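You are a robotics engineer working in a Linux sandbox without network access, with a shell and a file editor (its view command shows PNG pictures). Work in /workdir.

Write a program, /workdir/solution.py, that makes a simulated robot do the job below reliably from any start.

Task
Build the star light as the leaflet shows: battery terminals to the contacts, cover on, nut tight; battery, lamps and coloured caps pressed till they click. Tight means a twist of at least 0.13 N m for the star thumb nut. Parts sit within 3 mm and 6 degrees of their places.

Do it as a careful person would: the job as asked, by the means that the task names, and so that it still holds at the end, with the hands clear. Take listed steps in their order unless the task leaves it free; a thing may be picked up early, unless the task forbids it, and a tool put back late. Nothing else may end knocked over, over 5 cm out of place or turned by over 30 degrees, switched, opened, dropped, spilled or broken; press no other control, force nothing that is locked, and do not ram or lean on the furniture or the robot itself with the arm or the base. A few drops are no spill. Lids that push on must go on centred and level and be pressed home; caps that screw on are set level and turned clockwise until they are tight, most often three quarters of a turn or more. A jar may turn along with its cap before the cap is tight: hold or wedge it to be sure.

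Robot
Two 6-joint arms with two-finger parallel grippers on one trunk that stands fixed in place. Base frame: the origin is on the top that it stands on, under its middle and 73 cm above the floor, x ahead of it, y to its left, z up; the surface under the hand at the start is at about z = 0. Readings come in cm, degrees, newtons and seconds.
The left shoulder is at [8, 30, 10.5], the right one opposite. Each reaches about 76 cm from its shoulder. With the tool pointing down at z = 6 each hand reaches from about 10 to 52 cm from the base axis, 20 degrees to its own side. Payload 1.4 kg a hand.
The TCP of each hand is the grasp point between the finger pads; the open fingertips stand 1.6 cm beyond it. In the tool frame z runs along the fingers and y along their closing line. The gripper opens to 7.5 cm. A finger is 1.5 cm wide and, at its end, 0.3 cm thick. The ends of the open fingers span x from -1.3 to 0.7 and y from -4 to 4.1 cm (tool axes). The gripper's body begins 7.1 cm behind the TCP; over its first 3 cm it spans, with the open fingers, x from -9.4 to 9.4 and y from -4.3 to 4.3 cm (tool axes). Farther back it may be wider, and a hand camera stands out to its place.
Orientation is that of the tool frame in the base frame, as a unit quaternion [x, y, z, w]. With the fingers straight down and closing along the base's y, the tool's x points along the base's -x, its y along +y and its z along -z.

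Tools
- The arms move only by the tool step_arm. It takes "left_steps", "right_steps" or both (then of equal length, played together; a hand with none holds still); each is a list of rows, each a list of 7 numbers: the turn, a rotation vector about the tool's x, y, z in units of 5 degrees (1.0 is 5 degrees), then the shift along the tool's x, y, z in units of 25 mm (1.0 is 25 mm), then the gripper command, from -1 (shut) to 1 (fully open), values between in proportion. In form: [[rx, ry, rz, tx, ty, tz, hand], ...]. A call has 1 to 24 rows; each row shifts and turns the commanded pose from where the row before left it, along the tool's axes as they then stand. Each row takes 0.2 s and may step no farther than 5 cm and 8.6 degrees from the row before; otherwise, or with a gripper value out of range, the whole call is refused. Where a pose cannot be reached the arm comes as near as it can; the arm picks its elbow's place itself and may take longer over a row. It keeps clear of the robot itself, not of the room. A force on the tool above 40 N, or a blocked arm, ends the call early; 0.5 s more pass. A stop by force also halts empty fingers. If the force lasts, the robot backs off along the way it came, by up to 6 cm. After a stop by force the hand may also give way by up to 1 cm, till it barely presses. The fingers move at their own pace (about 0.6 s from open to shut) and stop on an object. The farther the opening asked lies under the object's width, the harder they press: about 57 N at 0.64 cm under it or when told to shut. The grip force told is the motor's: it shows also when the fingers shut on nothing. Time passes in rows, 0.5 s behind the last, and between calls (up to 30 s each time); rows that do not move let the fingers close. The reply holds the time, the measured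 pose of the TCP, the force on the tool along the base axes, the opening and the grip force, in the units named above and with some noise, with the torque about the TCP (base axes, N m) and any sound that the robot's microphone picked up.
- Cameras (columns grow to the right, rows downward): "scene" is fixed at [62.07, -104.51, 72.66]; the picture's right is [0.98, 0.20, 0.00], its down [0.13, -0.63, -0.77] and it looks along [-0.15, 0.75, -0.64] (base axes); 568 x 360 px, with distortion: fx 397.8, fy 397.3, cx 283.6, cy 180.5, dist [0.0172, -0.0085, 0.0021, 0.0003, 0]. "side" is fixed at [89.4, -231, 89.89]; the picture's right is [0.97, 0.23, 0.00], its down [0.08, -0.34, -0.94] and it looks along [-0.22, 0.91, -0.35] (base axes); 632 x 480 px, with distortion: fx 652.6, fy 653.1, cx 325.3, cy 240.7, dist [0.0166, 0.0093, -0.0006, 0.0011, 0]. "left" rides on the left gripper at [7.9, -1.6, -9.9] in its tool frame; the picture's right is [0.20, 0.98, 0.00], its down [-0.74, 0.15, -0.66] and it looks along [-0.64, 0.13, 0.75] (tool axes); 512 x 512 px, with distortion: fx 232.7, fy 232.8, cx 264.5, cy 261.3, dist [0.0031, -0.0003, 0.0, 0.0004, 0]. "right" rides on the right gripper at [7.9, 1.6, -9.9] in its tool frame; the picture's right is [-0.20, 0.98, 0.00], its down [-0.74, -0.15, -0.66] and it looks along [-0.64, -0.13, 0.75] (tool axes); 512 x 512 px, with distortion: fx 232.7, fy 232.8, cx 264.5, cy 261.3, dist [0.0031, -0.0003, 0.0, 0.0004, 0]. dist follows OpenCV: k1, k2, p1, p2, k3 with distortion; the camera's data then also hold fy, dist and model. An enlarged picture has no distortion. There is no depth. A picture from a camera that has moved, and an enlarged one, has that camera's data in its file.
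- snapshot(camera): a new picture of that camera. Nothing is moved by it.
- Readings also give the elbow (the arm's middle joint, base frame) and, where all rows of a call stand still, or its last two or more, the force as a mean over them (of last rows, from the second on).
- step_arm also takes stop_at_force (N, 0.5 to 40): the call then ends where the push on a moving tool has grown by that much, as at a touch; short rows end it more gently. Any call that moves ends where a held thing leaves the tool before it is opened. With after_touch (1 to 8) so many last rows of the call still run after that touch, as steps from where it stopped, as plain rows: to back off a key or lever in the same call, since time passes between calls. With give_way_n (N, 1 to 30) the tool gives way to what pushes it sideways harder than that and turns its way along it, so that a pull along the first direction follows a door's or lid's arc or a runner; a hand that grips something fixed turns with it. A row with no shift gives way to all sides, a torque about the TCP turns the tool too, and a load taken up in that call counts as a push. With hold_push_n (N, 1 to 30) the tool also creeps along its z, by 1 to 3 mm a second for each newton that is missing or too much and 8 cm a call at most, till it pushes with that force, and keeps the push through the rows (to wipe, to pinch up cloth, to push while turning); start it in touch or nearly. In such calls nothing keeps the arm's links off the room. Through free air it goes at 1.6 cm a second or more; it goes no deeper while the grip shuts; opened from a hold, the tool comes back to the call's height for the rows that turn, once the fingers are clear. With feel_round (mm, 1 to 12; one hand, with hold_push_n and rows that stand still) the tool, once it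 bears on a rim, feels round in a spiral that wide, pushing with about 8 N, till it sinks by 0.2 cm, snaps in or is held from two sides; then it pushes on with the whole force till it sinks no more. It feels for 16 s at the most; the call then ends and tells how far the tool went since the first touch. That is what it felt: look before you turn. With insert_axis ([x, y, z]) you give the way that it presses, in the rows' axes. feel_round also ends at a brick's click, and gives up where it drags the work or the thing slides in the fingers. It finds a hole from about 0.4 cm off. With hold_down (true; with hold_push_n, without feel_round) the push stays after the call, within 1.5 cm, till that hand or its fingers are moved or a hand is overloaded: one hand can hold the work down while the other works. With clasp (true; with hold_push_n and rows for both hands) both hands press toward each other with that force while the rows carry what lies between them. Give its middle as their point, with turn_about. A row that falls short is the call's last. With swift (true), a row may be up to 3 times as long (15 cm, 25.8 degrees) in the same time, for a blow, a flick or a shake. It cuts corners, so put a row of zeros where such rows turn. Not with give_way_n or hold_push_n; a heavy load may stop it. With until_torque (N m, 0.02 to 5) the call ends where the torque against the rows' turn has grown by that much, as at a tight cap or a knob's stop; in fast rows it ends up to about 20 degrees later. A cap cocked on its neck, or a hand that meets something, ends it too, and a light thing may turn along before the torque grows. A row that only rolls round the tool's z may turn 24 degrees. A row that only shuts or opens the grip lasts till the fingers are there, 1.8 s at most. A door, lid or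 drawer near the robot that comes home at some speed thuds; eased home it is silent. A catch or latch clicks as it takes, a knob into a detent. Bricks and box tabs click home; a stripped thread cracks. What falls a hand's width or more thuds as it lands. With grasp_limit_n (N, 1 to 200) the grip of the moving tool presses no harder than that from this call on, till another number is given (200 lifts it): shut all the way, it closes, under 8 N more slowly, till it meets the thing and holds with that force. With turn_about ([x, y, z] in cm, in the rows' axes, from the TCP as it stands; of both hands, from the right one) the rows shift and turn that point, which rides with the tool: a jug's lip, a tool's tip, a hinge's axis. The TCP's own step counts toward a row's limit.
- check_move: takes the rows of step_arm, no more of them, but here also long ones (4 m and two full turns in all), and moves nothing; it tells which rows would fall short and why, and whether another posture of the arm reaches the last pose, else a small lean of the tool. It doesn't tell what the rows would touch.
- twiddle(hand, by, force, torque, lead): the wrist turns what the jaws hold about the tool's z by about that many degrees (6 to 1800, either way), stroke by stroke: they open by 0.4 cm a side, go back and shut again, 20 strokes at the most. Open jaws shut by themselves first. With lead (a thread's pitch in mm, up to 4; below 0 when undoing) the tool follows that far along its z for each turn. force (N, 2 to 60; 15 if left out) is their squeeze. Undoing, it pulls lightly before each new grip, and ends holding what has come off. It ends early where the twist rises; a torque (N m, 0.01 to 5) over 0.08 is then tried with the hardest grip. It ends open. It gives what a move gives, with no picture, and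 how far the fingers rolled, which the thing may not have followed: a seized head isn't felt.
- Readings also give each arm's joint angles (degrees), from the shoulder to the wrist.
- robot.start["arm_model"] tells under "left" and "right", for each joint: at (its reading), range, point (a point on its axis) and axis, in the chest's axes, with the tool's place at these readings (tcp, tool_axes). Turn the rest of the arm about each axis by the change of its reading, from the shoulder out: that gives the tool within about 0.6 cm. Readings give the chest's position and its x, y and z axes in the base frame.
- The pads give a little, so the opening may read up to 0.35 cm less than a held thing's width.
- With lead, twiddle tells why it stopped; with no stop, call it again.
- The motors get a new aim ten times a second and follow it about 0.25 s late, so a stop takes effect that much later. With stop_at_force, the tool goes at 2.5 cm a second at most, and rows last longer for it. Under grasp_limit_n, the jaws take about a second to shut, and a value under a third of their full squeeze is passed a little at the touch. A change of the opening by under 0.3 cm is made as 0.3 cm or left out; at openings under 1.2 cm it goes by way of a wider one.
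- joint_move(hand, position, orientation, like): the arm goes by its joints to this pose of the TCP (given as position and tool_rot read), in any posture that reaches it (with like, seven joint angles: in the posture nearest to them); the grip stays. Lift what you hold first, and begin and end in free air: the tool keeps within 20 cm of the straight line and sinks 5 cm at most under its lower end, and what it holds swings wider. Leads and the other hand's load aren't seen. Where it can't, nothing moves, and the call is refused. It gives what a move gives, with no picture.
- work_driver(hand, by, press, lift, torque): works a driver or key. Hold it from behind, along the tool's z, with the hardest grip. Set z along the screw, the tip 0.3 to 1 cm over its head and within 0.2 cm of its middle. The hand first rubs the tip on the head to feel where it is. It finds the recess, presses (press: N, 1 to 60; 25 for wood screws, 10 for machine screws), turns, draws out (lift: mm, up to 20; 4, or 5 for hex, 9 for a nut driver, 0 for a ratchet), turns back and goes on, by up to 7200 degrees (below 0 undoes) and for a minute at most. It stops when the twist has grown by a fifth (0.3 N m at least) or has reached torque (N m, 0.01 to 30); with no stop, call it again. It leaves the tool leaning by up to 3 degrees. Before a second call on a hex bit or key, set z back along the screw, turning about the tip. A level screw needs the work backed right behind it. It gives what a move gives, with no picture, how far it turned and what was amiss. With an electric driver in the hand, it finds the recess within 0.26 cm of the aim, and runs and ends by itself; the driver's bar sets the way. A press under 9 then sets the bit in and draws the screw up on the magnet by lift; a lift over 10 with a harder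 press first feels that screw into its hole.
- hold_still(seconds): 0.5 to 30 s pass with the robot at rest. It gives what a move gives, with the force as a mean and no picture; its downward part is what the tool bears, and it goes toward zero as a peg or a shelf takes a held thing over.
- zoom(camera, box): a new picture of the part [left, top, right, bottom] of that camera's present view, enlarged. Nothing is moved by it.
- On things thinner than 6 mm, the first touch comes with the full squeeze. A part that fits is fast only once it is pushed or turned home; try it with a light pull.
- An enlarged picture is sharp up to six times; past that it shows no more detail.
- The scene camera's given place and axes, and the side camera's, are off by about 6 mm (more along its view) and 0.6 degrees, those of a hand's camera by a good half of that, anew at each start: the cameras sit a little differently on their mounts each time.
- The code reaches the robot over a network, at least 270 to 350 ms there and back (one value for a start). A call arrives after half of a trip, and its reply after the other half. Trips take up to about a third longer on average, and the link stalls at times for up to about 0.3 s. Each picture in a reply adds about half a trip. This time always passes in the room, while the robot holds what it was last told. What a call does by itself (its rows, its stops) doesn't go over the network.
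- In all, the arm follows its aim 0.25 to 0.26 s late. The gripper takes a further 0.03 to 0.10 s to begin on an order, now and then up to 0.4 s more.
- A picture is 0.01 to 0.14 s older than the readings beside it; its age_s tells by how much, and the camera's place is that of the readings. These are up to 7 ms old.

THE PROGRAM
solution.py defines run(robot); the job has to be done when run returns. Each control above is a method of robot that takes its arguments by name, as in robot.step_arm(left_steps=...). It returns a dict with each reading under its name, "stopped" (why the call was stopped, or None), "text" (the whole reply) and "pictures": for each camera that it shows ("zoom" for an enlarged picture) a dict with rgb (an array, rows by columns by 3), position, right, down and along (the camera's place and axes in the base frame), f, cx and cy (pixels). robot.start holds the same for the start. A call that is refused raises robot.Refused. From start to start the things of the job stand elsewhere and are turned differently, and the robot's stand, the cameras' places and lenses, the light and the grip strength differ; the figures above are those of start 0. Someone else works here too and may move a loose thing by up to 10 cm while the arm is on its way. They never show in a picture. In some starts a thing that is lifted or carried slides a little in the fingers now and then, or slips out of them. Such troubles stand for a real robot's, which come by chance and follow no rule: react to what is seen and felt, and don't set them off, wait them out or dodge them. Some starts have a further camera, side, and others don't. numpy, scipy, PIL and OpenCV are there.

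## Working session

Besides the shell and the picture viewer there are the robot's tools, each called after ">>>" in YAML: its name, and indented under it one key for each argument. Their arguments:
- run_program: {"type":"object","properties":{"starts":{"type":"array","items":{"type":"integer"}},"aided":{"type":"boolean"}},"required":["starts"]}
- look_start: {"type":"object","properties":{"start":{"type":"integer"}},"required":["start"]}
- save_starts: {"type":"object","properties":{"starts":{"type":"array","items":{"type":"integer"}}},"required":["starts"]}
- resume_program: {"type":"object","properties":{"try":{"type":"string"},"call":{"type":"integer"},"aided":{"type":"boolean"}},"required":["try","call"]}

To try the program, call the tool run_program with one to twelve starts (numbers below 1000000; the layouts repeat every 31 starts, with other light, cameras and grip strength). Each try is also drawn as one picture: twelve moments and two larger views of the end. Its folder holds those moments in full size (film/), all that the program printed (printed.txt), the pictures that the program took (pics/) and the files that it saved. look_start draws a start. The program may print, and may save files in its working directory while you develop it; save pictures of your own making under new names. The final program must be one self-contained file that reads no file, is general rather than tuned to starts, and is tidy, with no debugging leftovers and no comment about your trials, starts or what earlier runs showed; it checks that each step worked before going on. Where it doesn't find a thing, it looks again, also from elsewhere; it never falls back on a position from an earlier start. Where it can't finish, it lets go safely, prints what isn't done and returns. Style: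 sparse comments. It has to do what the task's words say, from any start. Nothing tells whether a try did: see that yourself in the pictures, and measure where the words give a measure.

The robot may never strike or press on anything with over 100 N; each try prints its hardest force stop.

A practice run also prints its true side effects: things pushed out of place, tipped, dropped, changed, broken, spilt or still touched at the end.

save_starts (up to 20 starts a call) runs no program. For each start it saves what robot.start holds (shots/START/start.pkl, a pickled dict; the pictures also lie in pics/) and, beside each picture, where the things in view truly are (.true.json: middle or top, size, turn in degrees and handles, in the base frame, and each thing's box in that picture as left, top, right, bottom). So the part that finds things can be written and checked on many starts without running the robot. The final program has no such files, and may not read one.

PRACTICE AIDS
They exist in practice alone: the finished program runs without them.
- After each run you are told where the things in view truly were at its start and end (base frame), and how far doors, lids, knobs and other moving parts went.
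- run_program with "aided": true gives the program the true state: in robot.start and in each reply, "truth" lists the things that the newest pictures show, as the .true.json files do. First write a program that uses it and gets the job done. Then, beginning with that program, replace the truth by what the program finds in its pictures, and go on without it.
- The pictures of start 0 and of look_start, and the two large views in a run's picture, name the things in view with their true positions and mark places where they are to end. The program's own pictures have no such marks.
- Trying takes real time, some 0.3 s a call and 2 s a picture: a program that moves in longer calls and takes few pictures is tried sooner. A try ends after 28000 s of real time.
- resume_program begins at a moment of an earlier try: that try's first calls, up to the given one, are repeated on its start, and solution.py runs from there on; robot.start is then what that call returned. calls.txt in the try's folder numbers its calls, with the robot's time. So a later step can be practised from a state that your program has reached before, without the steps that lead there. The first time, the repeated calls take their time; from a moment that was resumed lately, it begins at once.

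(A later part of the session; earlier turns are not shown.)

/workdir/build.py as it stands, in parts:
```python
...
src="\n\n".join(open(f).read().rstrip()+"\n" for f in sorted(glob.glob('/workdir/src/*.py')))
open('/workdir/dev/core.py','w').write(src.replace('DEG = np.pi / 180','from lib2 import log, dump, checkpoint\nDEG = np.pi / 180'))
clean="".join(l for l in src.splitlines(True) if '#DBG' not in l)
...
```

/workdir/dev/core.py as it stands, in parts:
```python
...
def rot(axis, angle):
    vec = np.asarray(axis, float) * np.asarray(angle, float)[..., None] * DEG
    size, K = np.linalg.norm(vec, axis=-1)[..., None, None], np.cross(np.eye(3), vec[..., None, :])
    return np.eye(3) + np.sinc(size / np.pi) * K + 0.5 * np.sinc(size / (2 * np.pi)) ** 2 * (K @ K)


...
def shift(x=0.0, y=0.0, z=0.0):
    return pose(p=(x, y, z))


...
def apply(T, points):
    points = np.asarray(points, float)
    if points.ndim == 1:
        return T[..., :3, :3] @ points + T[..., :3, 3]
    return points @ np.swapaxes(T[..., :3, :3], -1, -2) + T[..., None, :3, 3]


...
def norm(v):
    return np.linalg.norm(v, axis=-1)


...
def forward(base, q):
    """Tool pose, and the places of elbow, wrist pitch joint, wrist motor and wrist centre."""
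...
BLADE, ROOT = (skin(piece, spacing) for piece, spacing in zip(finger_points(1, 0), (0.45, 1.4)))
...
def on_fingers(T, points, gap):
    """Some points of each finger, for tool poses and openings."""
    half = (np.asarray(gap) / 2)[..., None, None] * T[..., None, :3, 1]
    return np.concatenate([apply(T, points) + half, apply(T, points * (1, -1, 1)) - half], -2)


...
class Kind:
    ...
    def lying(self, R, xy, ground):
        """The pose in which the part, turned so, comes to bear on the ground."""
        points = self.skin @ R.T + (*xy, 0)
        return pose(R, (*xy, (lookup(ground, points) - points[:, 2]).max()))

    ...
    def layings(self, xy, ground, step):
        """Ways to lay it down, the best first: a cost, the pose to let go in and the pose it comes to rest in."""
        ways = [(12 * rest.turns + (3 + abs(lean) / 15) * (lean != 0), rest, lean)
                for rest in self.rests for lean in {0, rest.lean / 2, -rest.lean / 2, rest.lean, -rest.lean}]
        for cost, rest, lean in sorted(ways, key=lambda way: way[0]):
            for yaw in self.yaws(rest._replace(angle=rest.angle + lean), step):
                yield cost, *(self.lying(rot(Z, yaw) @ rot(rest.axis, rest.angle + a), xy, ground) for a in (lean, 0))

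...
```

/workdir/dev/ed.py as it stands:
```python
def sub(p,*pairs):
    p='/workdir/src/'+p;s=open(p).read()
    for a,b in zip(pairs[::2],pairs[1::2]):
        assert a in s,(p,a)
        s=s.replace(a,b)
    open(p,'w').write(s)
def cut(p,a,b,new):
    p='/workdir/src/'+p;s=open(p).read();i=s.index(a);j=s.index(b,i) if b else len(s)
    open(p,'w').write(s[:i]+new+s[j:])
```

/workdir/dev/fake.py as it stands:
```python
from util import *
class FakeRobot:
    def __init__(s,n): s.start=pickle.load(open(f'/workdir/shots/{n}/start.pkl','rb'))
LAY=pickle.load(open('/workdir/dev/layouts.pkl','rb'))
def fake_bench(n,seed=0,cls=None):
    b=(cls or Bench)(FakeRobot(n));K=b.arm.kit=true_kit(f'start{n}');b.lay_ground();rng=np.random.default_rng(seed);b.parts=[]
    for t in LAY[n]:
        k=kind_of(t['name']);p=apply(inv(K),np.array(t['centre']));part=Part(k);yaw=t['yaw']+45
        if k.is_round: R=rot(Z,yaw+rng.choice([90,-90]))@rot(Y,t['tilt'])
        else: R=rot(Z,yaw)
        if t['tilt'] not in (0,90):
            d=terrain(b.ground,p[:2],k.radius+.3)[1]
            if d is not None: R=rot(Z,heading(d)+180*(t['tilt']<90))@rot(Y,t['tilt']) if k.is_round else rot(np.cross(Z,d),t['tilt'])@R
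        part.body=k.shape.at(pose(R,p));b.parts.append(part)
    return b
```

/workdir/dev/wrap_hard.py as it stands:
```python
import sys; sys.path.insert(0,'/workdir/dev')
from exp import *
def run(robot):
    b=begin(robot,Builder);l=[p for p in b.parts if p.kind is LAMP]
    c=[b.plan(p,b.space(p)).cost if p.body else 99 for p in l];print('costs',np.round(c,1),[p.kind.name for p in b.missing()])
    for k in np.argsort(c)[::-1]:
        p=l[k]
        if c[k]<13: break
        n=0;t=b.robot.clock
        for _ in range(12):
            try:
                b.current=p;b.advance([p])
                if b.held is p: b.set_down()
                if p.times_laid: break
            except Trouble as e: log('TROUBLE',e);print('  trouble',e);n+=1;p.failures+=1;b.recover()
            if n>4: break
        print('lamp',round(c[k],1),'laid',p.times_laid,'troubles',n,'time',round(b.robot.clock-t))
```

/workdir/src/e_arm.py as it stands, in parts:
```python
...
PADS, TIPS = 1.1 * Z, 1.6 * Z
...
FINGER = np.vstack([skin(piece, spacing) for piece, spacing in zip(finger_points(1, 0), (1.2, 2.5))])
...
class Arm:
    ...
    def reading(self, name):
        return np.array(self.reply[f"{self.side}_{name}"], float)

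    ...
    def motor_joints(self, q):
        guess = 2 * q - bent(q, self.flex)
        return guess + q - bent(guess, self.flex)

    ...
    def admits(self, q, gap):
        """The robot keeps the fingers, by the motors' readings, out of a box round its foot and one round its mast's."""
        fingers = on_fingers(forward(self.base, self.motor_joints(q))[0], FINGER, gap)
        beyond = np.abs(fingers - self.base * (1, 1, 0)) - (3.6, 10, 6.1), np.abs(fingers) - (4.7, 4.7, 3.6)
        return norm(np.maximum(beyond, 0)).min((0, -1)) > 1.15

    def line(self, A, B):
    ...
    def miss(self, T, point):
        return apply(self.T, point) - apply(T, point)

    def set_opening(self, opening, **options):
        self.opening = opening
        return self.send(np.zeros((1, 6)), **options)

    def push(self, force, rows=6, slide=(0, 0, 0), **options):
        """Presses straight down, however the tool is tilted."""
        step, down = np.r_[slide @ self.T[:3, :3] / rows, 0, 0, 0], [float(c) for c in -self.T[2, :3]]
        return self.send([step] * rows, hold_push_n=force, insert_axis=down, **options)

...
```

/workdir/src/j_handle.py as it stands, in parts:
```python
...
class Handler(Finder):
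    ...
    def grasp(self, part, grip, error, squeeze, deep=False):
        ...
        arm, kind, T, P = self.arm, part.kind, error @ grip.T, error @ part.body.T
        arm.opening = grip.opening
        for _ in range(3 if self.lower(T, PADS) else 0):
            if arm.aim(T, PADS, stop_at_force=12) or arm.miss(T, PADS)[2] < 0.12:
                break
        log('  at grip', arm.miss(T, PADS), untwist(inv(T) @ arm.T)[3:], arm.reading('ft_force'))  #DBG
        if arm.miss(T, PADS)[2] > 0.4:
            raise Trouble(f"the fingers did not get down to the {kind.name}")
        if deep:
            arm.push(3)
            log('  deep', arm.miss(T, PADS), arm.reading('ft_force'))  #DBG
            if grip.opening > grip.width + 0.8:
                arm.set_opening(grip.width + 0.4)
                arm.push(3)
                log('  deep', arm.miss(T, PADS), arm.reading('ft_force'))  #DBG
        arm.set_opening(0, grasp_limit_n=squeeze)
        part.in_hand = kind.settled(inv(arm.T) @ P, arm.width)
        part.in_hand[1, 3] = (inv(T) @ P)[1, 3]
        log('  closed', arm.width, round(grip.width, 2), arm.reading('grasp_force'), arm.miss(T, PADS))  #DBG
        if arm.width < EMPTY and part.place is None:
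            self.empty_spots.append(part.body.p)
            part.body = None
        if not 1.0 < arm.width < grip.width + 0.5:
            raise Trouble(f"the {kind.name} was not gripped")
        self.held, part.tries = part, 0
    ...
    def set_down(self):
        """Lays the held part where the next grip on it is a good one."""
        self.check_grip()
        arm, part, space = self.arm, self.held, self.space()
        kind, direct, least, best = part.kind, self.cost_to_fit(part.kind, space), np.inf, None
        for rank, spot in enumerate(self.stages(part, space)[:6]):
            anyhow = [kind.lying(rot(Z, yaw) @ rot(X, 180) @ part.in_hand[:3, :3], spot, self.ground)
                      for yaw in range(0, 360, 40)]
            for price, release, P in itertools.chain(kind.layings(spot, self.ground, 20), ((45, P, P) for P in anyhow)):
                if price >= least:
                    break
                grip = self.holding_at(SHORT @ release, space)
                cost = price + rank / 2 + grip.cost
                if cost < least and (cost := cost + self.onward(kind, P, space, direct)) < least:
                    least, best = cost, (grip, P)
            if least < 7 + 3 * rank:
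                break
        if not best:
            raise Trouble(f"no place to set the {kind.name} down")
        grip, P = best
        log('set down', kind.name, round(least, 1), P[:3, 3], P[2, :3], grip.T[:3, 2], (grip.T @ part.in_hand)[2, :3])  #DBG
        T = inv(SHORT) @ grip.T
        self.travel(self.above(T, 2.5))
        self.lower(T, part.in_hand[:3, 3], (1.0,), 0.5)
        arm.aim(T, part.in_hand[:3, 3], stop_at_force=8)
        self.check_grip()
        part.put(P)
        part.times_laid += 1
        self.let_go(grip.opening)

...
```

```bash
cd /workdir; cat > /tmp/e1.py <<'EOF'
import sys; sys.path.insert(0,'/workdir/dev')
from ed import *
sub('e_arm.py','''        """The robot keeps the fingers, by the motors' readings, out of a box round its foot and one round its mast's."""
        fingers = on_fingers(forward(self.base, self.motor_joints(q))[0], FINGER, gap)
        beyond = np.abs(fingers - self.base * (1, 1, 0)) - (3.6, 10, 6.1), np.abs(fingers) - (4.7, 4.7, 3.6)
        return norm(np.maximum(beyond, 0)).min((0, -1)) > 1.15
''','''        """The robot keeps the fingers, by the motors' readings, off a box round its foot and a disc round its mast."""
        fingers = on_fingers(forward(self.base, self.motor_joints(q))[0], FINGER, gap)
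        foot = np.abs(fingers - self.base * (1, 1, 0)) - (3.6, 10, 6.1)
        disc = np.stack([norm(fingers[..., :2]) - 4.5, np.abs(fingers[..., 2] - 2.8) - 0.8], -1)
        return np.min([norm(np.maximum(beyond, 0)).min(-1) for beyond in (foot, disc)], 0) > 1.15
''')
sub('j_handle.py','''        if deep:
            arm.push(3)
            log('  deep', arm.miss(T, PADS), arm.reading('ft_force'))  #DBG
            if grip.opening > grip.width + 0.8:
                arm.set_opening(grip.width + 0.4)
                arm.push(3)
                log('  deep', arm.miss(T, PADS), arm.reading('ft_force'))  #DBG
''','''        if deep:
            arm.push(3)
            log('  deep', arm.miss(T, PADS), arm.reading('ft_force'))  #DBG
            if grip.opening > grip.width + 0.8:
                arm.set_opening(grip.width + 0.4)
                arm.push(3)
                log('  deep', arm.miss(T, PADS), arm.reading('ft_force'))  #DBG
            P = shift(z=on_fingers(arm.T, BLADE, grip.width)[:, 2].min() - 0.15 - apply(P, kind.skin)[:, 2].min()) @ P
''','''            for price, release, P in itertools.chain(kind.layings(spot, self.ground, 20), ((45, P, P) for P in anyhow)):
''','''            anyhow = ((45 + 10 * drop, shift(z=drop) @ P, P) for drop in (0, 0.6) for P in as_held)
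            for price, release, P in itertools.chain(kind.layings(spot, self.ground, 20), anyhow):
''','''            anyhow = [kind.lying(rot(Z, yaw) @ rot(X, 180) @ part.in_hand[:3, :3], spot, self.ground)
                      for yaw in range(0, 360, 40)]
''','''            as_held = [kind.lying(rot(Z, yaw) @ rot(X, 180) @ part.in_hand[:3, :3], spot, self.ground)
                       for yaw in range(0, 360, 40)]
''')
EOF
python3 /tmp/e1.py; python3 build.py; cat dev/t69.py; for L in 20 7 29; do timeout 500 python3 dev/t69.py 0 $L; done
```

```text
from fake import *
import time
for n in sorted(LAY)[int(sys.argv[1])::2]:
    b=fake_bench(n,cls=Builder);a=b.arm;out=[];t=time.time()
    a.reply=dict(a.reply,right_position=[35,-18,15],right_tool_rot=[0,1,0,0])
    for p in list(b.parts):
        if p.kind in (BATTERY,COVER,NUT): b.parts.remove(p);b.parts.append(p)
    for p in list(b.parts):
        if len(sys.argv)>2 and p.kind is not LAMP: continue
        g=b.plan(p,b.space(p));c=g.cost;base=apply(a.kit,p.body.p);r=norm((base-a.base)[:2])
        if c>14:
            s=f"{n} {p.kind.name[:6]} c{c:.0f} r{r:.0f} kit{p.body.p.round(1)} ax{heading(p.body.T[:3,2]):.0f}"
            if np.isfinite(c):
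                tip=apply(g.T,TIPS);s+=f" w{g.width:.2f} o{g.opening-g.width:.2f} beyond {(tip-p.body.p)@g.T[:3,2]:.2f} tilt {angle_between(g.T[:3,2],-Z):.0f} ytilt {np.arcsin(g.T[2,1])/DEG:.0f} lee {a.leeway(a.joints(g.T)):.0f}"
            print(s,flush=True)
2 lamp c20 r51 kit[-33.2  14.5   1.7] ax-12 w2.97 o0.45 beyond 0.30 tilt 20 ytilt -0 lee 25
7 lamp c18 r31 kit[-38.3 -11.4   0.8] ax-94 w1.57 o0.45 beyond 0.25 tilt 10 ytilt 10 lee 11
11 lamp c18 r55 kit[-23.8  20.9   0.8] ax6 w1.57 o0.45 beyond 0.25 tilt 20 ytilt -20 lee 30
15 lamp c18 r56 kit[-19.7  22.    0.8] ax3 w1.57 o0.45 beyond 0.25 tilt 20 ytilt -20 lee 27
17 lamp c14 r41 kit[-31.7  14.7   1.7] ax7 w2.97 o1.00 beyond 0.30 tilt 10 ytilt -0 lee 31
17 lamp c14 r43 kit[-20.9  19.1   0.8] ax70 w1.57 o1.60 beyond 0.52 tilt 45 ytilt -0 lee 49
17 lamp c32 r12 kit[-24.  -13.6   1.7] ax15 w2.57 o1.00 beyond -0.00 tilt 18 ytilt 18 lee 2
27 lamp c16 r49 kit[-26.7  18.6   0.8] ax13 w1.57 o0.45 beyond 0.45 tilt 10 ytilt 10 lee 30
2 lamp c20 r51 kit[-33.2  14.5   1.7] ax-12 w2.97 o0.45 beyond 0.30 tilt 20 ytilt -0 lee 25
7 lamp c18 r31 kit[-38.3 -11.4   0.8] ax-94 w1.57 o0.45 beyond 0.25 tilt 10 ytilt 10 lee 11
11 lamp c18 r55 kit[-23.8  20.9   0.8] ax6 w1.57 o0.45 beyond 0.25 tilt 20 ytilt -20 lee 30
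15 lamp c18 r56 kit[-19.7  22.    0.8] ax3 w1.57 o0.45 beyond 0.25 tilt 20 ytilt -20 lee 27
17 lamp c14 r41 kit[-31.7  14.7   1.7] ax7 w2.97 o1.00 beyond 0.30 tilt 10 ytilt -0 lee 31
17 lamp c14 r43 kit[-20.9  19.1   0.8] ax70 w1.57 o1.60 beyond 0.52 tilt 45 ytilt -0 lee 49
17 lamp c32 r12 kit[-24.  -13.6   1.7] ax15 w2.57 o1.00 beyond -0.00 tilt 18 ytilt 18 lee 2
27 lamp c16 r49 kit[-26.7  18.6   0.8] ax13 w1.57 o0.45 beyond 0.45 tilt 10 ytilt 10 lee 30
2 lamp c20 r51 kit[-33.2  14.5   1.7] ax-12 w2.97 o0.45 beyond 0.30 tilt 20 ytilt -0 lee 25
7 lamp c18 r31 kit[-38.3 -11.4   0.8] ax-94 w1.57 o0.45 beyond 0.25 tilt 10 ytilt 10 lee 11
11 lamp c18 r55 kit[-23.8  20.9   0.8] ax6 w1.57 o0.45 beyond 0.25 tilt 20 ytilt -20 lee 30
15 lamp c18 r56 kit[-19.7  22.    0.8] ax3 w1.57 o0.45 beyond 0.25 tilt 20 ytilt -20 lee 27
17 lamp c14 r41 kit[-31.7  14.7   1.7] ax7 w2.97 o1.00 beyond 0.30 tilt 10 ytilt -0 lee 31
17 lamp c14 r43 kit[-20.9  19.1   0.8] ax70 w1.57 o1.60 beyond 0.52 tilt 45 ytilt -0 lee 49
17 lamp c32 r12 kit[-24.  -13.6   1.7] ax15 w2.57 o1.00 beyond -0.00 tilt 18 ytilt 18 lee 2
27 lamp c16 r49 kit[-26.7  18.6   0.8] ax13 w1.57 o0.45 beyond 0.45 tilt 10 ytilt 10 lee 30
```

```bash
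cd /workdir; timeout 550 python3 dev/t69.py 1 L; cp dev/wrap_hard.py solution.py
```

```text
6 lamp c20 r55 kit[-21.8  20.2   0.8] ax140 w1.61 o1.00 beyond -0.00 tilt 39 ytilt -13 lee 53
14 lamp c24 r54 kit[-30.3  18.4   0.8] ax144 w2.93 o1.00 beyond -0.00 tilt 31 ytilt -4 lee 32
16 lamp c20 r55 kit[-22.8  21.    0.8] ax-18 w1.59 o1.60 beyond 0.00 tilt 20 ytilt 14 lee 10
20 lamp c16 r30 kit[-38.5 -12.6   0.8] ax-69 w2.97 o1.00 beyond 0.30 tilt 20 ytilt -0 lee 21
24 lamp c19 r50 kit[-28.6  14.9   1.7] ax-157 w2.97 o0.45 beyond 0.50 tilt 20 ytilt 0 lee 33
30 lamp c17 r49 kit[-17.7  14.9   1.7] ax148 w1.57 o0.45 beyond 0.48 tilt 15 ytilt -0 lee 17
```

>>> run_program:
  starts: [15,17,7,11,16,20,6,14,24,27,30]

```text
start 15: the program ran to its end; ended at 207 s after 89 calls; force stops 0; side effects: none; picture: runs/038_start15/film.png
truly, at the start (base frame, cm): star battery cover middle [25.4, 7.3, 2.1], turned -5.0 degrees; block battery middle [13.3, -5.1, 1.8], turned -104.0 degrees; star thumb nut middle [32.0, -1.1, 1.6], turned -69.0 degrees; push-in lamp middle [21.1, -5.7, 1.7], turned -14.0 degrees; red lamp cap middle [54.1, -48.9, 2.8], turned -59.0 degrees; push-in lamp middle [32.5, 14.5, 1.7], turned -54.0 degrees; green lamp cap middle [61.0, -19.6, 3.2], turned -45.0 degrees; push-in lamp middle [19.0, -9.3, 1.7], turned -117.0 degrees; yellow lamp cap middle [71.6, -35.0, 2.8], turned -92.0 degrees; push-in lamp middle [44.2, 11.2, 0.8], turned -132.0 degrees; blue lamp cap middle [53.9, -35.9, 2.8], turned 145.0 degrees; push-in lamp middle [35.6, 1.1, 1.7], turned -25.0 degrees; pink lamp cap middle [65.0, -36.6, 2.8], turned 47.0 degrees; star light case middle [43.6, -17.2, 3.3], turned -45.0 degrees; star light kit board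 middle [43.3, -17.5, 1.1], turned -45.0 degrees; kraft party bag middle [46.3, 19.4, 5.9]
truly, at the end (base frame, cm): star battery cover middle [25.4, 7.3, 2.1], turned -5.0 degrees; block battery middle [13.3, -5.1, 1.8], turned -104.0 degrees; star thumb nut middle [32.0, -1.1, 1.6], turned -69.0 degrees; push-in lamp middle [21.2, -5.8, 1.7], turned -43.0 degrees; red lamp cap middle [54.1, -48.9, 2.8], turned -59.0 degrees; push-in lamp middle [27.6, -34.3, 0.8], turned -17.0 degrees; green lamp cap middle [61.0, -19.6, 3.2], turned -45.0 degrees; push-in lamp middle [19.1, -9.4, 1.7], turned -88.0 degrees; yellow lamp cap middle [71.6, -35.0, 2.8], turned -92.0 degrees; push-in lamp middle [26.2, -8.4, 1.7], turned -15.0 degrees; blue lamp cap middle [53.9, -35.9, 2.8], turned 145.0 degrees; push-in lamp middle [35.6, 1.0, 1.7], turned -54.0 degrees; pink lamp cap middle [65.0, -36.6, 2.8], turned 47.0 degrees; star light case middle [43.6, -17.2, 3.3], turned -45.0 degrees; star light kit board middle [43.3, -17.5, 1.1], turned -45.0 degrees; spinner knob middle [19.8, -42.4, -25.2], turned -45.0 degrees
costs [10.2  4.5 14.3  8.7 18.6] []
lamp 18.6 laid 1 troubles 0 time 51
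lamp 14.3 laid 1 troubles 0 time 39

start 17: the program ran to its end; ended at 251 s after 99 calls; force stops 0; side effects: none; picture: runs/038_start17/film.png
truly, at the start (base frame, cm): star battery cover middle [23.8, -7.8, 2.1], turned -162.0 degrees; block battery middle [4.2, -14.1, 1.8], turned -78.0 degrees; star thumb nut middle [14.4, -6.3, 1.6], turned -164.0 degrees; push-in lamp middle [23.5, 7.5, 1.7], turned 52.0 degrees; red lamp cap middle [40.6, -49.1, 2.8], turned -91.0 degrees; push-in lamp middle [34.3, 3.0, 0.8], turned -65.0 degrees; green lamp cap middle [64.7, -41.7, 2.8], turned -113.0 degrees; push-in lamp middle [8.1, -5.6, 1.7], turned -104.0 degrees; yellow lamp cap middle [53.9, -45.9, 2.8], turned -89.0 degrees; push-in lamp middle [15.5, -11.9, 1.7], turned -74.0 degrees; blue lamp cap middle [68.6, -36.4, 2.8], turned -40.0 degrees; push-in lamp middle [8.9, -17.9, 1.7], turned 60.0 degrees; pink lamp cap middle [52.3, -35.6, 2.8], turned -135.0 degrees; kraft party bag middle [39.2, 12.4, 5.9]; favour jar lid middle [50.6, 1.1, 8.1], turned 135.0 degrees; favour jar middle [50.6, 1.1, 4.3], turned 135.0 degrees
truly, at the end (base frame, cm): star battery cover middle [23.8, -7.8, 2.1], turned -162.0 degrees; block battery middle [4.2, -14.1, 1.8], turned -78.0 degrees; star thumb nut middle [14.4, -6.3, 1.6], turned -164.0 degrees; push-in lamp middle [44.9, -42.1, 1.7], turned 145.0 degrees; red lamp cap middle [40.6, -49.1, 2.8], turned -91.0 degrees; push-in lamp middle [34.3, 3.0, 0.8], turned -65.0 degrees; green lamp cap middle [64.7, -41.7, 2.8], turned -113.0 degrees; push-in lamp middle [22.6, -15.6, 1.7], turned -134.0 degrees; yellow lamp cap middle [53.9, -45.9, 2.8], turned -89.0 degrees; push-in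 lamp middle [15.5, -11.9, 1.7], turned -74.0 degrees; blue lamp cap middle [68.6, -36.4, 2.8], turned -40.0 degrees; push-in lamp middle [13.1, -16.6, 1.7], turned 43.0 degrees; pink lamp cap middle [57.9, -40.6, 3.2], turned -134.0 degrees; star light kit board middle [36.3, -24.5, 1.1], turned -45.0 degrees; star light case middle [36.5, -24.3, 3.3], turned -45.0 degrees; favour jar lid middle [50.6, 1.1, 8.1], turned 135.0 degrees
costs [16.   9.4  3.2 13.6 14.7] []
lamp 16.0 laid 1 troubles 0 time 63
lamp 14.7 laid 1 troubles 0 time 37
lamp 13.6 laid 1 troubles 0 time 42

start 7: the program ran to its end; ended at 153 s after 60 calls; force stops 0; side effects: none; picture: runs/038_start7/film.png
truly, at the start (base frame, cm): star battery cover middle [20.0, 7.6, 2.0], turned -64.0 degrees; block battery middle [22.5, -4.2, 1.8], turned 49.0 degrees; star thumb nut middle [17.4, -12.6, 1.6], turned 95.0 degrees; push-in lamp middle [7.4, 0.8, 0.8], turned -49.0 degrees; red lamp cap middle [63.1, -45.4, 2.8], turned 158.0 degrees; push-in lamp middle [12.2, -8.4, 1.7], turned 126.0 degrees; green lamp cap middle [55.3, -33.3, 2.8], turned 83.0 degrees; push-in lamp middle [17.1, -3.8, 1.7], turned 59.0 degrees; yellow lamp cap middle [63.4, -32.8, 2.8], turned 121.0 degrees; push-in lamp middle [21.8, -10.5, 1.7], turned 30.0 degrees; blue lamp cap middle [70.9, -34.8, 2.8], turned 175.0 degrees; push-in lamp middle [26.1, 9.0, 1.7], turned -45.0 degrees; pink lamp cap middle [53.1, -43.2, 2.8], turned 29.0 degrees; star light case middle [43.6, -17.2, 3.3], turned -45.0 degrees; star light kit board middle [43.3, -17.5, 1.1], turned -45.0 degrees; kraft party bag middle [46.3, 19.4, 5.9]
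truly, at the end (base frame, cm): star battery cover middle [20.0, 7.6, 2.0], turned -64.0 degrees; block battery middle [22.5, -4.2, 1.8], turned 49.0 degrees; star thumb nut middle [17.4, -12.6, 1.6], turned 95.0 degrees; push-in lamp middle [29.1, -0.3, 1.7], turned -94.0 degrees; red lamp cap middle [63.1, -45.4, 2.8], turned 158.0 degrees; push-in lamp middle [12.2, -8.4, 1.7], turned 126.0 degrees; green lamp cap middle [55.3, -33.3, 2.8], turned 83.0 degrees; push-in lamp middle [17.1, -3.8, 1.7], turned 59.0 degrees; yellow lamp cap middle [63.4, -32.8, 2.8], turned 121.0 degrees; push-in lamp middle [21.8, -10.5, 1.7], turned 30.0 degrees; blue lamp cap middle [70.9, -34.8, 2.8], turned 175.0 degrees; push-in lamp middle [26.1, 9.0, 1.7], turned -45.0 degrees; pink lamp cap middle [53.1, -43.2, 2.8], turned 29.0 degrees; star light kit board middle [43.3, -17.5, 1.1], turned -45.0 degrees; star light case middle [43.6, -17.2, 3.3], turned -45.0 degrees; kraft party bag middle [46.3, 19.4, 5.9]
truly, parts that move: car drawer slides from 0 (shut) to 375 (open) mm: 0 at the start, 0 to 0 on the way, 0 at the end
costs [18.9  3.7  8.4  3.5  8.8] []
lamp 18.9 laid 1 troubles 0 time 61

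start 11: the program ran to its end; ended at 210 s after 90 calls; force stops 0; side effects: none; picture: runs/038_start11/film.png
truly, at the start (base frame, cm): star battery cover middle [26.4, 1.6, 2.1], turned -45.0 degrees; block battery middle [18.1, 6.7, 1.5], turned 11.0 degrees; star thumb nut middle [32.8, 15.1, 1.6], turned -141.0 degrees; push-in lamp middle [13.2, 2.4, 0.8], turned 115.0 degrees; red lamp cap middle [73.9, -40.2, 2.3], turned -9.0 degrees; push-in lamp middle [17.0, -7.5, 1.7], turned 6.0 degrees; green lamp cap middle [48.4, -41.9, 2.8], turned 81.0 degrees; push-in lamp middle [40.5, 13.4, 0.8], turned -129.0 degrees; yellow lamp cap middle [62.7, -28.1, 2.8], turned -19.0 degrees; push-in lamp middle [29.9, -6.2, 1.7], turned -73.0 degrees; blue lamp cap middle [56.8, -41.1, 2.8], turned 111.0 degrees; push-in lamp middle [30.2, 3.7, 1.7], turned -55.0 degrees; pink lamp cap middle [58.3, -48.2, 2.8], turned -140.0 degrees; kraft party bag middle [45.8, 23.2, 6.5]; star light case middle [43.6, -17.2, 3.3], turned -45.0 degrees; star light kit board middle [43.3, -17.5, 1.1], turned -45.0 degrees
truly, at the end (base frame, cm): star battery cover middle [26.4, 1.6, 2.1], turned -45.0 degrees; block battery middle [18.1, 6.7, 1.5], turned 11.0 degrees; star thumb nut middle [32.8, 15.1, 1.6], turned -141.0 degrees; push-in lamp middle [27.5, -33.4, 0.8], turned 31.0 degrees; red lamp cap middle [73.9, -40.2, 2.3], turned -9.0 degrees; push-in lamp middle [17.0, -7.5, 1.7], turned 6.0 degrees; green lamp cap middle [48.4, -41.9, 2.8], turned 81.0 degrees; push-in lamp middle [52.4, -34.7, 1.7], turned 139.0 degrees; yellow lamp cap middle [62.7, -28.1, 2.8], turned -19.0 degrees; push-in lamp middle [29.9, -6.2, 1.7], turned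 -73.0 degrees; blue lamp cap middle [56.8, -41.1, 2.8], turned 111.0 degrees; push-in lamp middle [30.2, 3.7, 1.7], turned -55.0 degrees; pink lamp cap middle [58.3, -48.2, 2.8], turned -140.0 degrees; star light case middle [43.6, -17.2, 3.3], turned -45.0 degrees; star light kit board middle [43.3, -17.5, 1.1], turned -45.0 degrees; favour box middle [10.5, 58.2, 3.3], turned 50.0 degrees
costs [ 9.1  9.6  1.8 19.2 19. ] []
lamp 19.2 laid 1 troubles 0 time 51
lamp 19.0 laid 1 troubles 0 time 42

start 16: the program ran to its end; ended at 202 s after 82 calls; force stops 0; side effects: none; picture: runs/038_start16/film.png
truly, at the start (base frame, cm): star battery cover middle [16.6, -14.4, 1.9], turned 43.0 degrees; block battery middle [22.1, -5.2, 1.8], turned 168.0 degrees; star thumb nut middle [18.1, 3.0, 1.6], turned -168.0 degrees; push-in lamp middle [11.4, -7.2, 1.7], turned -8.0 degrees; red lamp cap middle [70.4, -48.5, 1.9], turned 4.0 degrees; push-in lamp middle [41.3, 12.7, 0.8], turned -153.0 degrees; green lamp cap middle [61.0, -19.6, 3.2], turned -45.0 degrees; push-in lamp middle [26.4, 11.5, 1.7], turned 32.0 degrees; yellow lamp cap middle [60.8, -32.1, 2.8], turned 155.0 degrees; push-in lamp middle [24.5, 5.0, 1.7], turned 21.0 degrees; blue lamp cap middle [72.2, -27.5, 2.8], turned -157.0 degrees; push-in lamp middle [21.4, 8.0, 1.7], turned -129.0 degrees; pink lamp cap middle [54.5, -49.3, 2.8], turned -179.0 degrees; star light case middle [43.6, -17.2, 3.3], turned -45.0 degrees; star light kit board middle [43.3, -17.5, 1.1], turned -45.0 degrees; kraft party bag middle [46.3, 19.4, 5.9]
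truly, at the end (base frame, cm): star battery cover middle [16.6, -14.4, 1.9], turned 43.0 degrees; block battery middle [22.1, -5.2, 1.8], turned 168.0 degrees; star thumb nut middle [18.1, 3.0, 1.6], turned -168.0 degrees; push-in lamp middle [11.5, -7.2, 1.7], turned -9.0 degrees; red lamp cap middle [70.4, -48.5, 1.9], turned 4.0 degrees; push-in lamp middle [28.7, -1.0, 1.7], turned -119.0 degrees; green lamp cap middle [61.0, -19.6, 3.2], turned -45.0 degrees; push-in lamp middle [52.0, -34.9, 1.7], turned 106.0 degrees; yellow lamp cap middle [60.8, -32.1, 2.8], turned 155.0 degrees; push-in lamp middle [24.6, 5.0, 1.7], turned 17.0 degrees; blue lamp cap middle [72.2, -27.5, 2.8], turned -157.0 degrees; push-in lamp middle [21.4, 7.9, 1.7], turned -134.0 degrees; pink lamp cap middle [54.5, -49.3, 2.8], turned -179.0 degrees; star light case middle [43.6, -17.2, 3.3], turned -45.0 degrees; star light kit board middle [43.3, -17.5, 1.1], turned -45.0 degrees; favour box middle [10.5, 58.1, 3.3], turned 50.0 degrees
costs [19.7 15.2  9.8  8.8  9.4] []
lamp 19.7 laid 1 troubles 0 time 62
lamp 15.2 laid 1 troubles 0 time 38

start 20: the program ran to its end; ended at 992 s after 328 calls; force stops 0; side effects: none; picture: runs/038_start20/film.png
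truly, at the start (base frame, cm): star battery cover middle [21.1, -2.7, 2.1], turned -69.0 degrees; block battery middle [21.3, 9.9, 1.5], turned -57.0 degrees; star thumb nut middle [19.9, -12.8, 1.6], turned -132.0 degrees; push-in lamp middle [14.4, -10.2, 1.7], turned -61.0 degrees; red lamp cap middle [64.4, -28.8, 2.8], turned 166.0 degrees; push-in lamp middle [26.6, 10.4, 1.7], turned -55.0 degrees; green lamp cap middle [75.0, -45.9, 1.9], turned 48.0 degrees; push-in lamp middle [29.9, -4.4, 1.7], turned 28.0 degrees; yellow lamp cap middle [72.9, -32.6, 2.8], turned -81.0 degrees; push-in lamp middle [6.4, 0.1, 0.8], turned 156.0 degrees; blue lamp cap middle [56.5, -43.3, 2.8], turned -61.0 degrees; push-in lamp middle [17.6, -7.4, 1.7], turned -22.0 degrees; pink lamp cap middle [48.5, -42.3, 2.8], turned 161.0 degrees; kraft party bag middle [43.3, 20.9, 5.9]; star light case middle [43.6, -17.2, 3.3], turned -45.0 degrees; star light kit board middle [43.3, -17.5, 1.1], turned -45.0 degrees
truly, at the end (base frame, cm): star battery cover middle [21.1, -2.7, 2.1], turned -68.0 degrees; block battery middle [21.3, 9.9, 1.5], turned -57.0 degrees; star thumb nut middle [19.9, -12.8, 1.6], turned -132.0 degrees; push-in lamp middle [14.4, -10.2, 1.7], turned -61.0 degrees; red lamp cap middle [64.4, -28.8, 2.8], turned 166.0 degrees; push-in lamp middle [26.6, 10.4, 1.7], turned -55.0 degrees; green lamp cap middle [75.0, -45.9, 1.9], turned 48.0 degrees; push-in lamp middle [29.9, -4.4, 1.7], turned 28.0 degrees; yellow lamp cap middle [72.9, -32.6, 2.8], turned -81.0 degrees; push-in lamp middle [6.4, 0.1, 0.8], turned 156.0 degrees; blue lamp cap middle [56.5, -43.3, 2.8], turned -60.0 degrees; push-in lamp middle [17.6, -7.4, 1.7], turned -22.0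 degrees; pink lamp cap middle [48.5, -42.3, 2.8], turned 161.0 degrees; leaflet middle [75.7, -10.6, 13.3], turned -45.0 degrees; star light case middle [43.6, -17.2, 3.3], turned -45.0 degrees; favour box middle [10.5, 58.1, 3.3], turned 50.0 degrees
costs [10.6  8.7 11.7  9.4 13.3] []
  trouble the lamp was not gripped
  trouble the lamp was not found
  trouble the lamp was not found
  trouble the lamp was not found
  trouble the lamp was not found
lamp 13.3 laid 0 troubles 5 time 844

start 6: the program ran to its end; ended at 153 s after 65 calls; force stops 0; side effects: none; picture: runs/038_start6/film.png
truly, at the start (base frame, cm): star battery cover middle [24.1, 7.0, 2.1], turned 116.0 degrees; block battery middle [13.3, -12.0, 1.4], turned 151.0 degrees; star thumb nut middle [25.0, -3.0, 1.6], turned 138.0 degrees; push-in lamp middle [12.6, -4.5, 1.7], turned -59.0 degrees; red lamp cap middle [63.3, -57.8, 1.9], turned 15.0 degrees; push-in lamp middle [25.0, 17.4, 0.8], turned -35.0 degrees; green lamp cap middle [71.2, -31.6, 2.8], turned -125.0 degrees; push-in lamp middle [20.7, -14.1, 1.7], turned -81.0 degrees; yellow lamp cap middle [65.6, -39.8, 2.8], turned 65.0 degrees; push-in lamp middle [31.3, 3.7, 1.7], turned -32.0 degrees; blue lamp cap middle [47.2, -41.3, 2.8], turned 32.0 degrees; push-in lamp middle [41.4, 11.5, 0.8], turned -175.0 degrees; pink lamp cap middle [61.3, -31.2, 2.8], turned -70.0 degrees; kraft party bag middle [45.6, 22.7, 6.2]; star light case middle [43.6, -17.2, 3.3], turned -45.0 degrees; star light kit board middle [43.3, -17.5, 1.1], turned -45.0 degrees
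truly, at the end (base frame, cm): star battery cover middle [24.1, 7.0, 2.1], turned 116.0 degrees; block battery middle [13.3, -12.0, 1.4], turned 151.0 degrees; star thumb nut middle [25.0, -3.0, 1.6], turned 138.0 degrees; push-in lamp middle [12.6, -4.5, 1.7], turned -59.0 degrees; red lamp cap middle [63.3, -57.8, 1.9], turned 15.0 degrees; push-in lamp middle [25.0, 17.4, 0.8], turned -35.0 degrees; green lamp cap middle [71.2, -31.6, 2.8], turned -125.0 degrees; push-in lamp middle [20.7, -14.1, 1.7], turned -81.0 degrees; yellow lamp cap middle [65.6, -39.8, 2.8], turned 65.0 degrees; push-in lamp middle [31.3, 3.7, 1.7], turned -32.0 degrees; blue lamp cap middle [47.2, -41.3, 2.8], turned 32.0 degrees; push-in lamp middle [29.2, -8.5, 1.7], turned -133.0 degrees; pink lamp cap middle [61.3, -31.2, 2.8], turned -70.0 degrees; star light kit board middle [43.3, -17.5, 1.1], turned -45.0 degrees; star light case middle [43.6, -17.2, 3.3], turned -45.0 degrees; favour box middle [10.5, 58.2, 3.3], turned 50.0 degrees
costs [ 8.5  1.9 20.4  9.5  8.5] []
lamp 20.4 laid 1 troubles 0 time 48

start 14: the program ran to its end; ended at 220 s after 86 calls; force stops 0; side effects: none; picture: runs/038_start14/film.png
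truly, at the start (base frame, cm): star battery cover middle [19.9, 1.7, 2.1], turned -39.0 degrees; block battery middle [18.1, -11.0, 1.8], turned 114.0 degrees; star thumb nut middle [26.0, 4.0, 1.6], turned 88.0 degrees; push-in lamp middle [28.8, -1.9, 1.7], turned -71.0 degrees; red lamp cap middle [50.1, -46.0, 2.8], turned 138.0 degrees; push-in lamp middle [34.1, 16.2, 0.8], turned 9.0 degrees; green lamp cap middle [78.9, -42.9, 1.9], turned 68.0 degrees; push-in lamp middle [38.0, 7.4, 1.7], turned -142.0 degrees; yellow lamp cap middle [58.1, -43.5, 2.8], turned -141.0 degrees; push-in lamp middle [10.4, -2.7, 1.7], turned -64.0 degrees; blue lamp cap middle [69.1, -27.5, 2.8], turned 54.0 degrees; push-in lamp middle [60.5, -26.8, 1.7], turned -98.0 degrees; pink lamp cap middle [60.2, -57.6, 1.9], turned -2.0 degrees; kraft party bag middle [45.7, 23.1, 6.5]; favour jar lid middle [57.6, 8.1, 8.1], turned 135.0 degrees; favour jar middle [57.6, 8.1, 4.3], turned 135.0 degrees
truly, at the end (base frame, cm): star battery cover middle [19.9, 1.7, 2.1], turned -39.0 degrees; block battery middle [18.1, -11.0, 1.8], turned 114.0 degrees; star thumb nut middle [26.0, 4.0, 1.6], turned 88.0 degrees; push-in lamp middle [28.8, -1.9, 1.7], turned -71.0 degrees; red lamp cap middle [50.1, -46.0, 2.8], turned 138.0 degrees; push-in lamp middle [30.0, -9.6, 1.7], turned -136.0 degrees; green lamp cap middle [78.9, -42.9, 1.9], turned 68.0 degrees; push-in lamp middle [52.4, -34.8, 1.7], turned 105.0 degrees; yellow lamp cap middle [58.1, -43.5, 2.8], turned -141.0 degrees; push-in lamp middle [10.4, -2.7, 1.7], turned -64.0 degrees; blue lamp cap middle [69.1, -27.5, 2.8], turned 54.0 degrees; push-in lamp middle [60.5, -26.8, 1.7], turned -98.0 degrees; pink lamp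 cap middle [60.2, -57.6, 1.9], turned -2.0 degrees; star light case middle [43.6, -17.2, 3.3], turned -45.0 degrees; star light kit board middle [43.3, -17.5, 1.1], turned -45.0 degrees; favour box middle [10.5, 58.2, 3.3], turned 50.0 degrees
costs [ 8.8  8.7 13.1 19.3 13. ] []
lamp 19.3 laid 1 troubles 0 time 73
lamp 13.1 laid 1 troubles 0 time 36

start 24: the program ran to its end; ended at 254 s after 95 calls; force stops 0; side effects: none; picture: runs/038_start24/film.png
truly, at the start (base frame, cm): star battery cover middle [15.4, -10.9, 2.1], turned 39.0 degrees; block battery middle [22.0, -6.0, 1.8], turned 156.0 degrees; star thumb nut middle [10.5, -6.9, 1.6], turned 130.0 degrees; push-in lamp middle [22.7, 9.1, 1.7], turned -130.0 degrees; red lamp cap middle [66.4, -24.2, 2.8], turned 36.0 degrees; push-in lamp middle [41.8, 6.4, 1.7], turned 104.0 degrees; green lamp cap middle [63.2, -55.7, 1.9], turned 133.0 degrees; push-in lamp middle [32.8, 12.5, 1.7], turned 68.0 degrees; yellow lamp cap middle [73.0, -27.2, 2.8], turned -25.0 degrees; push-in lamp middle [19.0, 1.8, 1.7], turned -59.0 degrees; blue lamp cap middle [74.5, -44.9, 1.9], turned 33.0 degrees; push-in lamp middle [32.7, -39.3, 0.8], turned -129.0 degrees; pink lamp cap middle [59.7, -29.3, 2.8], turned 75.0 degrees; kraft party bag middle [45.7, 22.6, 6.7]; star light case middle [43.6, -17.2, 3.3], turned -45.0 degrees; star light kit board middle [43.3, -17.5, 1.1], turned -45.0 degrees
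truly, at the end (base frame, cm): star battery cover middle [15.4, -10.9, 2.1], turned 39.0 degrees; block battery middle [22.0, -6.0, 1.8], turned 156.0 degrees; star thumb nut middle [10.5, -6.9, 1.6], turned 130.0 degrees; push-in lamp middle [22.7, 9.1, 1.7], turned -130.0 degrees; red lamp cap middle [66.4, -24.2, 2.8], turned 36.0 degrees; push-in lamp middle [30.0, -9.0, 1.7], turned 52.0 degrees; green lamp cap middle [63.2, -55.7, 1.9], turned 133.0 degrees; push-in lamp middle [28.8, -0.7, 1.7], turned 27.0 degrees; yellow lamp cap middle [73.0, -27.2, 2.8], turned -25.0 degrees; push-in lamp middle [19.0, 1.8, 1.7], turned -59.0 degrees; blue lamp cap middle [74.5, -44.9, 1.9], turned 33.0 degrees; push-in lamp middle [32.7, -39.3, 0.8], turned -129.0 degrees; pink lamp cap middle [59.7, -29.3, 2.8], turned 75.0 degrees; star light case middle [43.6, -17.2, 3.3], turned -45.0 degrees; star light kit board middle [43.3, -17.5, 1.1], turned -45.0 degrees; favour box middle [10.5, 58.4, 3.3], turned 49.0 degrees
costs [10.4 21.8 18.1  9.9  1.8] []
lamp 21.8 laid 1 troubles 0 time 53
lamp 18.1 laid 1 troubles 0 time 38

start 27: the program ran to its end; ended at 429 s after 136 calls; force stops 0; side effects: none; picture: runs/038_start27/film.png
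truly, at the start (base frame, cm): star battery cover middle [22.8, -5.0, 2.1], turned 50.0 degrees; block battery middle [17.5, -12.7, 1.8], turned 46.0 degrees; star thumb nut middle [16.0, -8.9, 1.6], turned 45.0 degrees; push-in lamp middle [33.3, 10.3, 0.8], turned 58.0 degrees; red lamp cap middle [57.6, -47.7, 2.8], turned 101.0 degrees; push-in lamp middle [21.1, 5.4, 1.7], turned -67.0 degrees; green lamp cap middle [65.3, -42.9, 2.8], turned 35.0 degrees; push-in lamp middle [19.1, 12.0, 0.8], turned -33.0 degrees; yellow lamp cap middle [48.6, -49.1, 2.8], turned -157.0 degrees; push-in lamp middle [37.6, 2.1, 1.7], turned 179.0 degrees; blue lamp cap middle [61.0, -26.4, 2.8], turned -144.0 degrees; push-in lamp middle [30.1, 16.6, 0.8], turned -110.0 degrees; pink lamp cap middle [57.8, -37.1, 2.8], turned 111.0 degrees; kraft party bag middle [42.8, 15.9, 5.9]; favour jar lid middle [54.1, 4.6, 8.1], turned 135.0 degrees; favour jar middle [54.1, 4.6, 4.3], turned 135.0 degrees
truly, at the end (base frame, cm): star battery cover middle [22.8, -5.0, 2.1], turned 50.0 degrees; block battery middle [17.5, -12.7, 1.8], turned 46.0 degrees; star thumb nut middle [16.0, -8.9, 1.6], turned 45.0 degrees; push-in lamp middle [25.8, -12.4, 1.7], turned 62.0 degrees; red lamp cap middle [57.6, -47.7, 2.8], turned 101.0 degrees; push-in lamp middle [21.1, 5.4, 1.7], turned -67.0 degrees; green lamp cap middle [65.3, -42.9, 2.8], turned 35.0 degrees; push-in lamp middle [19.1, 12.0, 0.8], turned -33.0 degrees; yellow lamp cap middle [48.6, -49.1, 2.8], turned -157.0 degrees; push-in lamp middle [37.6, 2.1, 1.7], turned 179.0 degrees; blue lamp cap middle [61.0, -26.4, 2.8], turned -144.0 degrees; push-in lamp middle [30.1, 16.6, 0.8], turned -110.0 degrees; pink lamp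 cap middle [57.8, -37.1, 2.8], turned 111.0 degrees; star light case middle [40.0, -20.8, 3.3], turned -45.0 degrees; star light kit board middle [39.8, -21.0, 1.1], turned -45.0 degrees; kraft party bag middle [42.8, 15.9, 5.9]
costs [ 8.3 11.9  8.8 13.9 11.8] []
  trouble the lamp was not gripped
lamp 13.9 laid 1 troubles 1 time 294

start 30: the program ran to its end; ended at 255 s after 103 calls; force stops 0; side effects: none; picture: runs/038_start30/film.png
truly, at the start (base frame, cm): star battery cover middle [17.7, 5.9, 2.0], turned 145.0 degrees; block battery middle [32.6, 1.8, 1.8], turned 119.0 degrees; star thumb nut middle [29.3, 7.1, 1.6], turned -58.0 degrees; push-in lamp middle [40.5, 4.8, 1.7], turned -167.0 degrees; red lamp cap middle [61.0, -39.0, 2.8], turned 111.0 degrees; push-in lamp middle [23.7, 15.3, 0.8], turned 130.0 degrees; green lamp cap middle [60.3, -29.7, 2.8], turned 172.0 degrees; push-in lamp middle [31.8, 14.2, 1.7], turned -65.0 degrees; yellow lamp cap middle [58.9, -55.9, 1.9], turned 102.0 degrees; push-in lamp middle [25.5, 3.1, 1.7], turned -85.0 degrees; blue lamp cap middle [48.9, -44.7, 2.8], turned -58.0 degrees; push-in lamp middle [18.4, -2.8, 1.7], turned -98.0 degrees; pink lamp cap middle [74.0, -32.8, 2.8], turned 146.0 degrees; kraft party bag middle [44.8, 22.8, 5.9]; star light case middle [43.6, -17.2, 3.3], turned -45.0 degrees; star light kit board middle [43.3, -17.5, 1.1], turned -45.0 degrees
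truly, at the end (base frame, cm): star battery cover middle [17.7, 5.9, 1.9], turned 145.0 degrees; block battery middle [32.6, 1.8, 1.8], turned 119.0 degrees; star thumb nut middle [29.3, 7.1, 1.6], turned -58.0 degrees; push-in lamp middle [25.4, -8.7, 1.7], turned -114.0 degrees; red lamp cap middle [61.0, -39.0, 2.8], turned 111.0 degrees; push-in lamp middle [23.7, 15.3, 0.8], turned 130.0 degrees; green lamp cap middle [60.3, -29.7, 2.8], turned 172.0 degrees; push-in lamp middle [31.8, 14.2, 1.7], turned -65.0 degrees; yellow lamp cap middle [58.9, -55.9, 1.9], turned 102.0 degrees; push-in lamp middle [25.5, 3.1, 1.7], turned -85.0 degrees; blue lamp cap middle [48.9, -44.7, 2.8], turned -58.0 degrees; push-in lamp middle [18.5, -2.8, 1.7], turned -98.0 degrees; pink lamp cap middle [74.0, -32.8, 2.8], turned 145.0 degrees; star light case middle [43.6, -17.2, 3.3], turned -45.0 degrees; star light kit board middle [43.3, -17.5, 1.1], turned -45.0 degrees; favour box middle [10.5, 58.1, 3.3], turned 50.0 degrees
costs [ 6.9  7.9  9.7 19.5  5.6] []
  trouble the lamp was not gripped
lamp 19.5 laid 1 troubles 1 time 132
```

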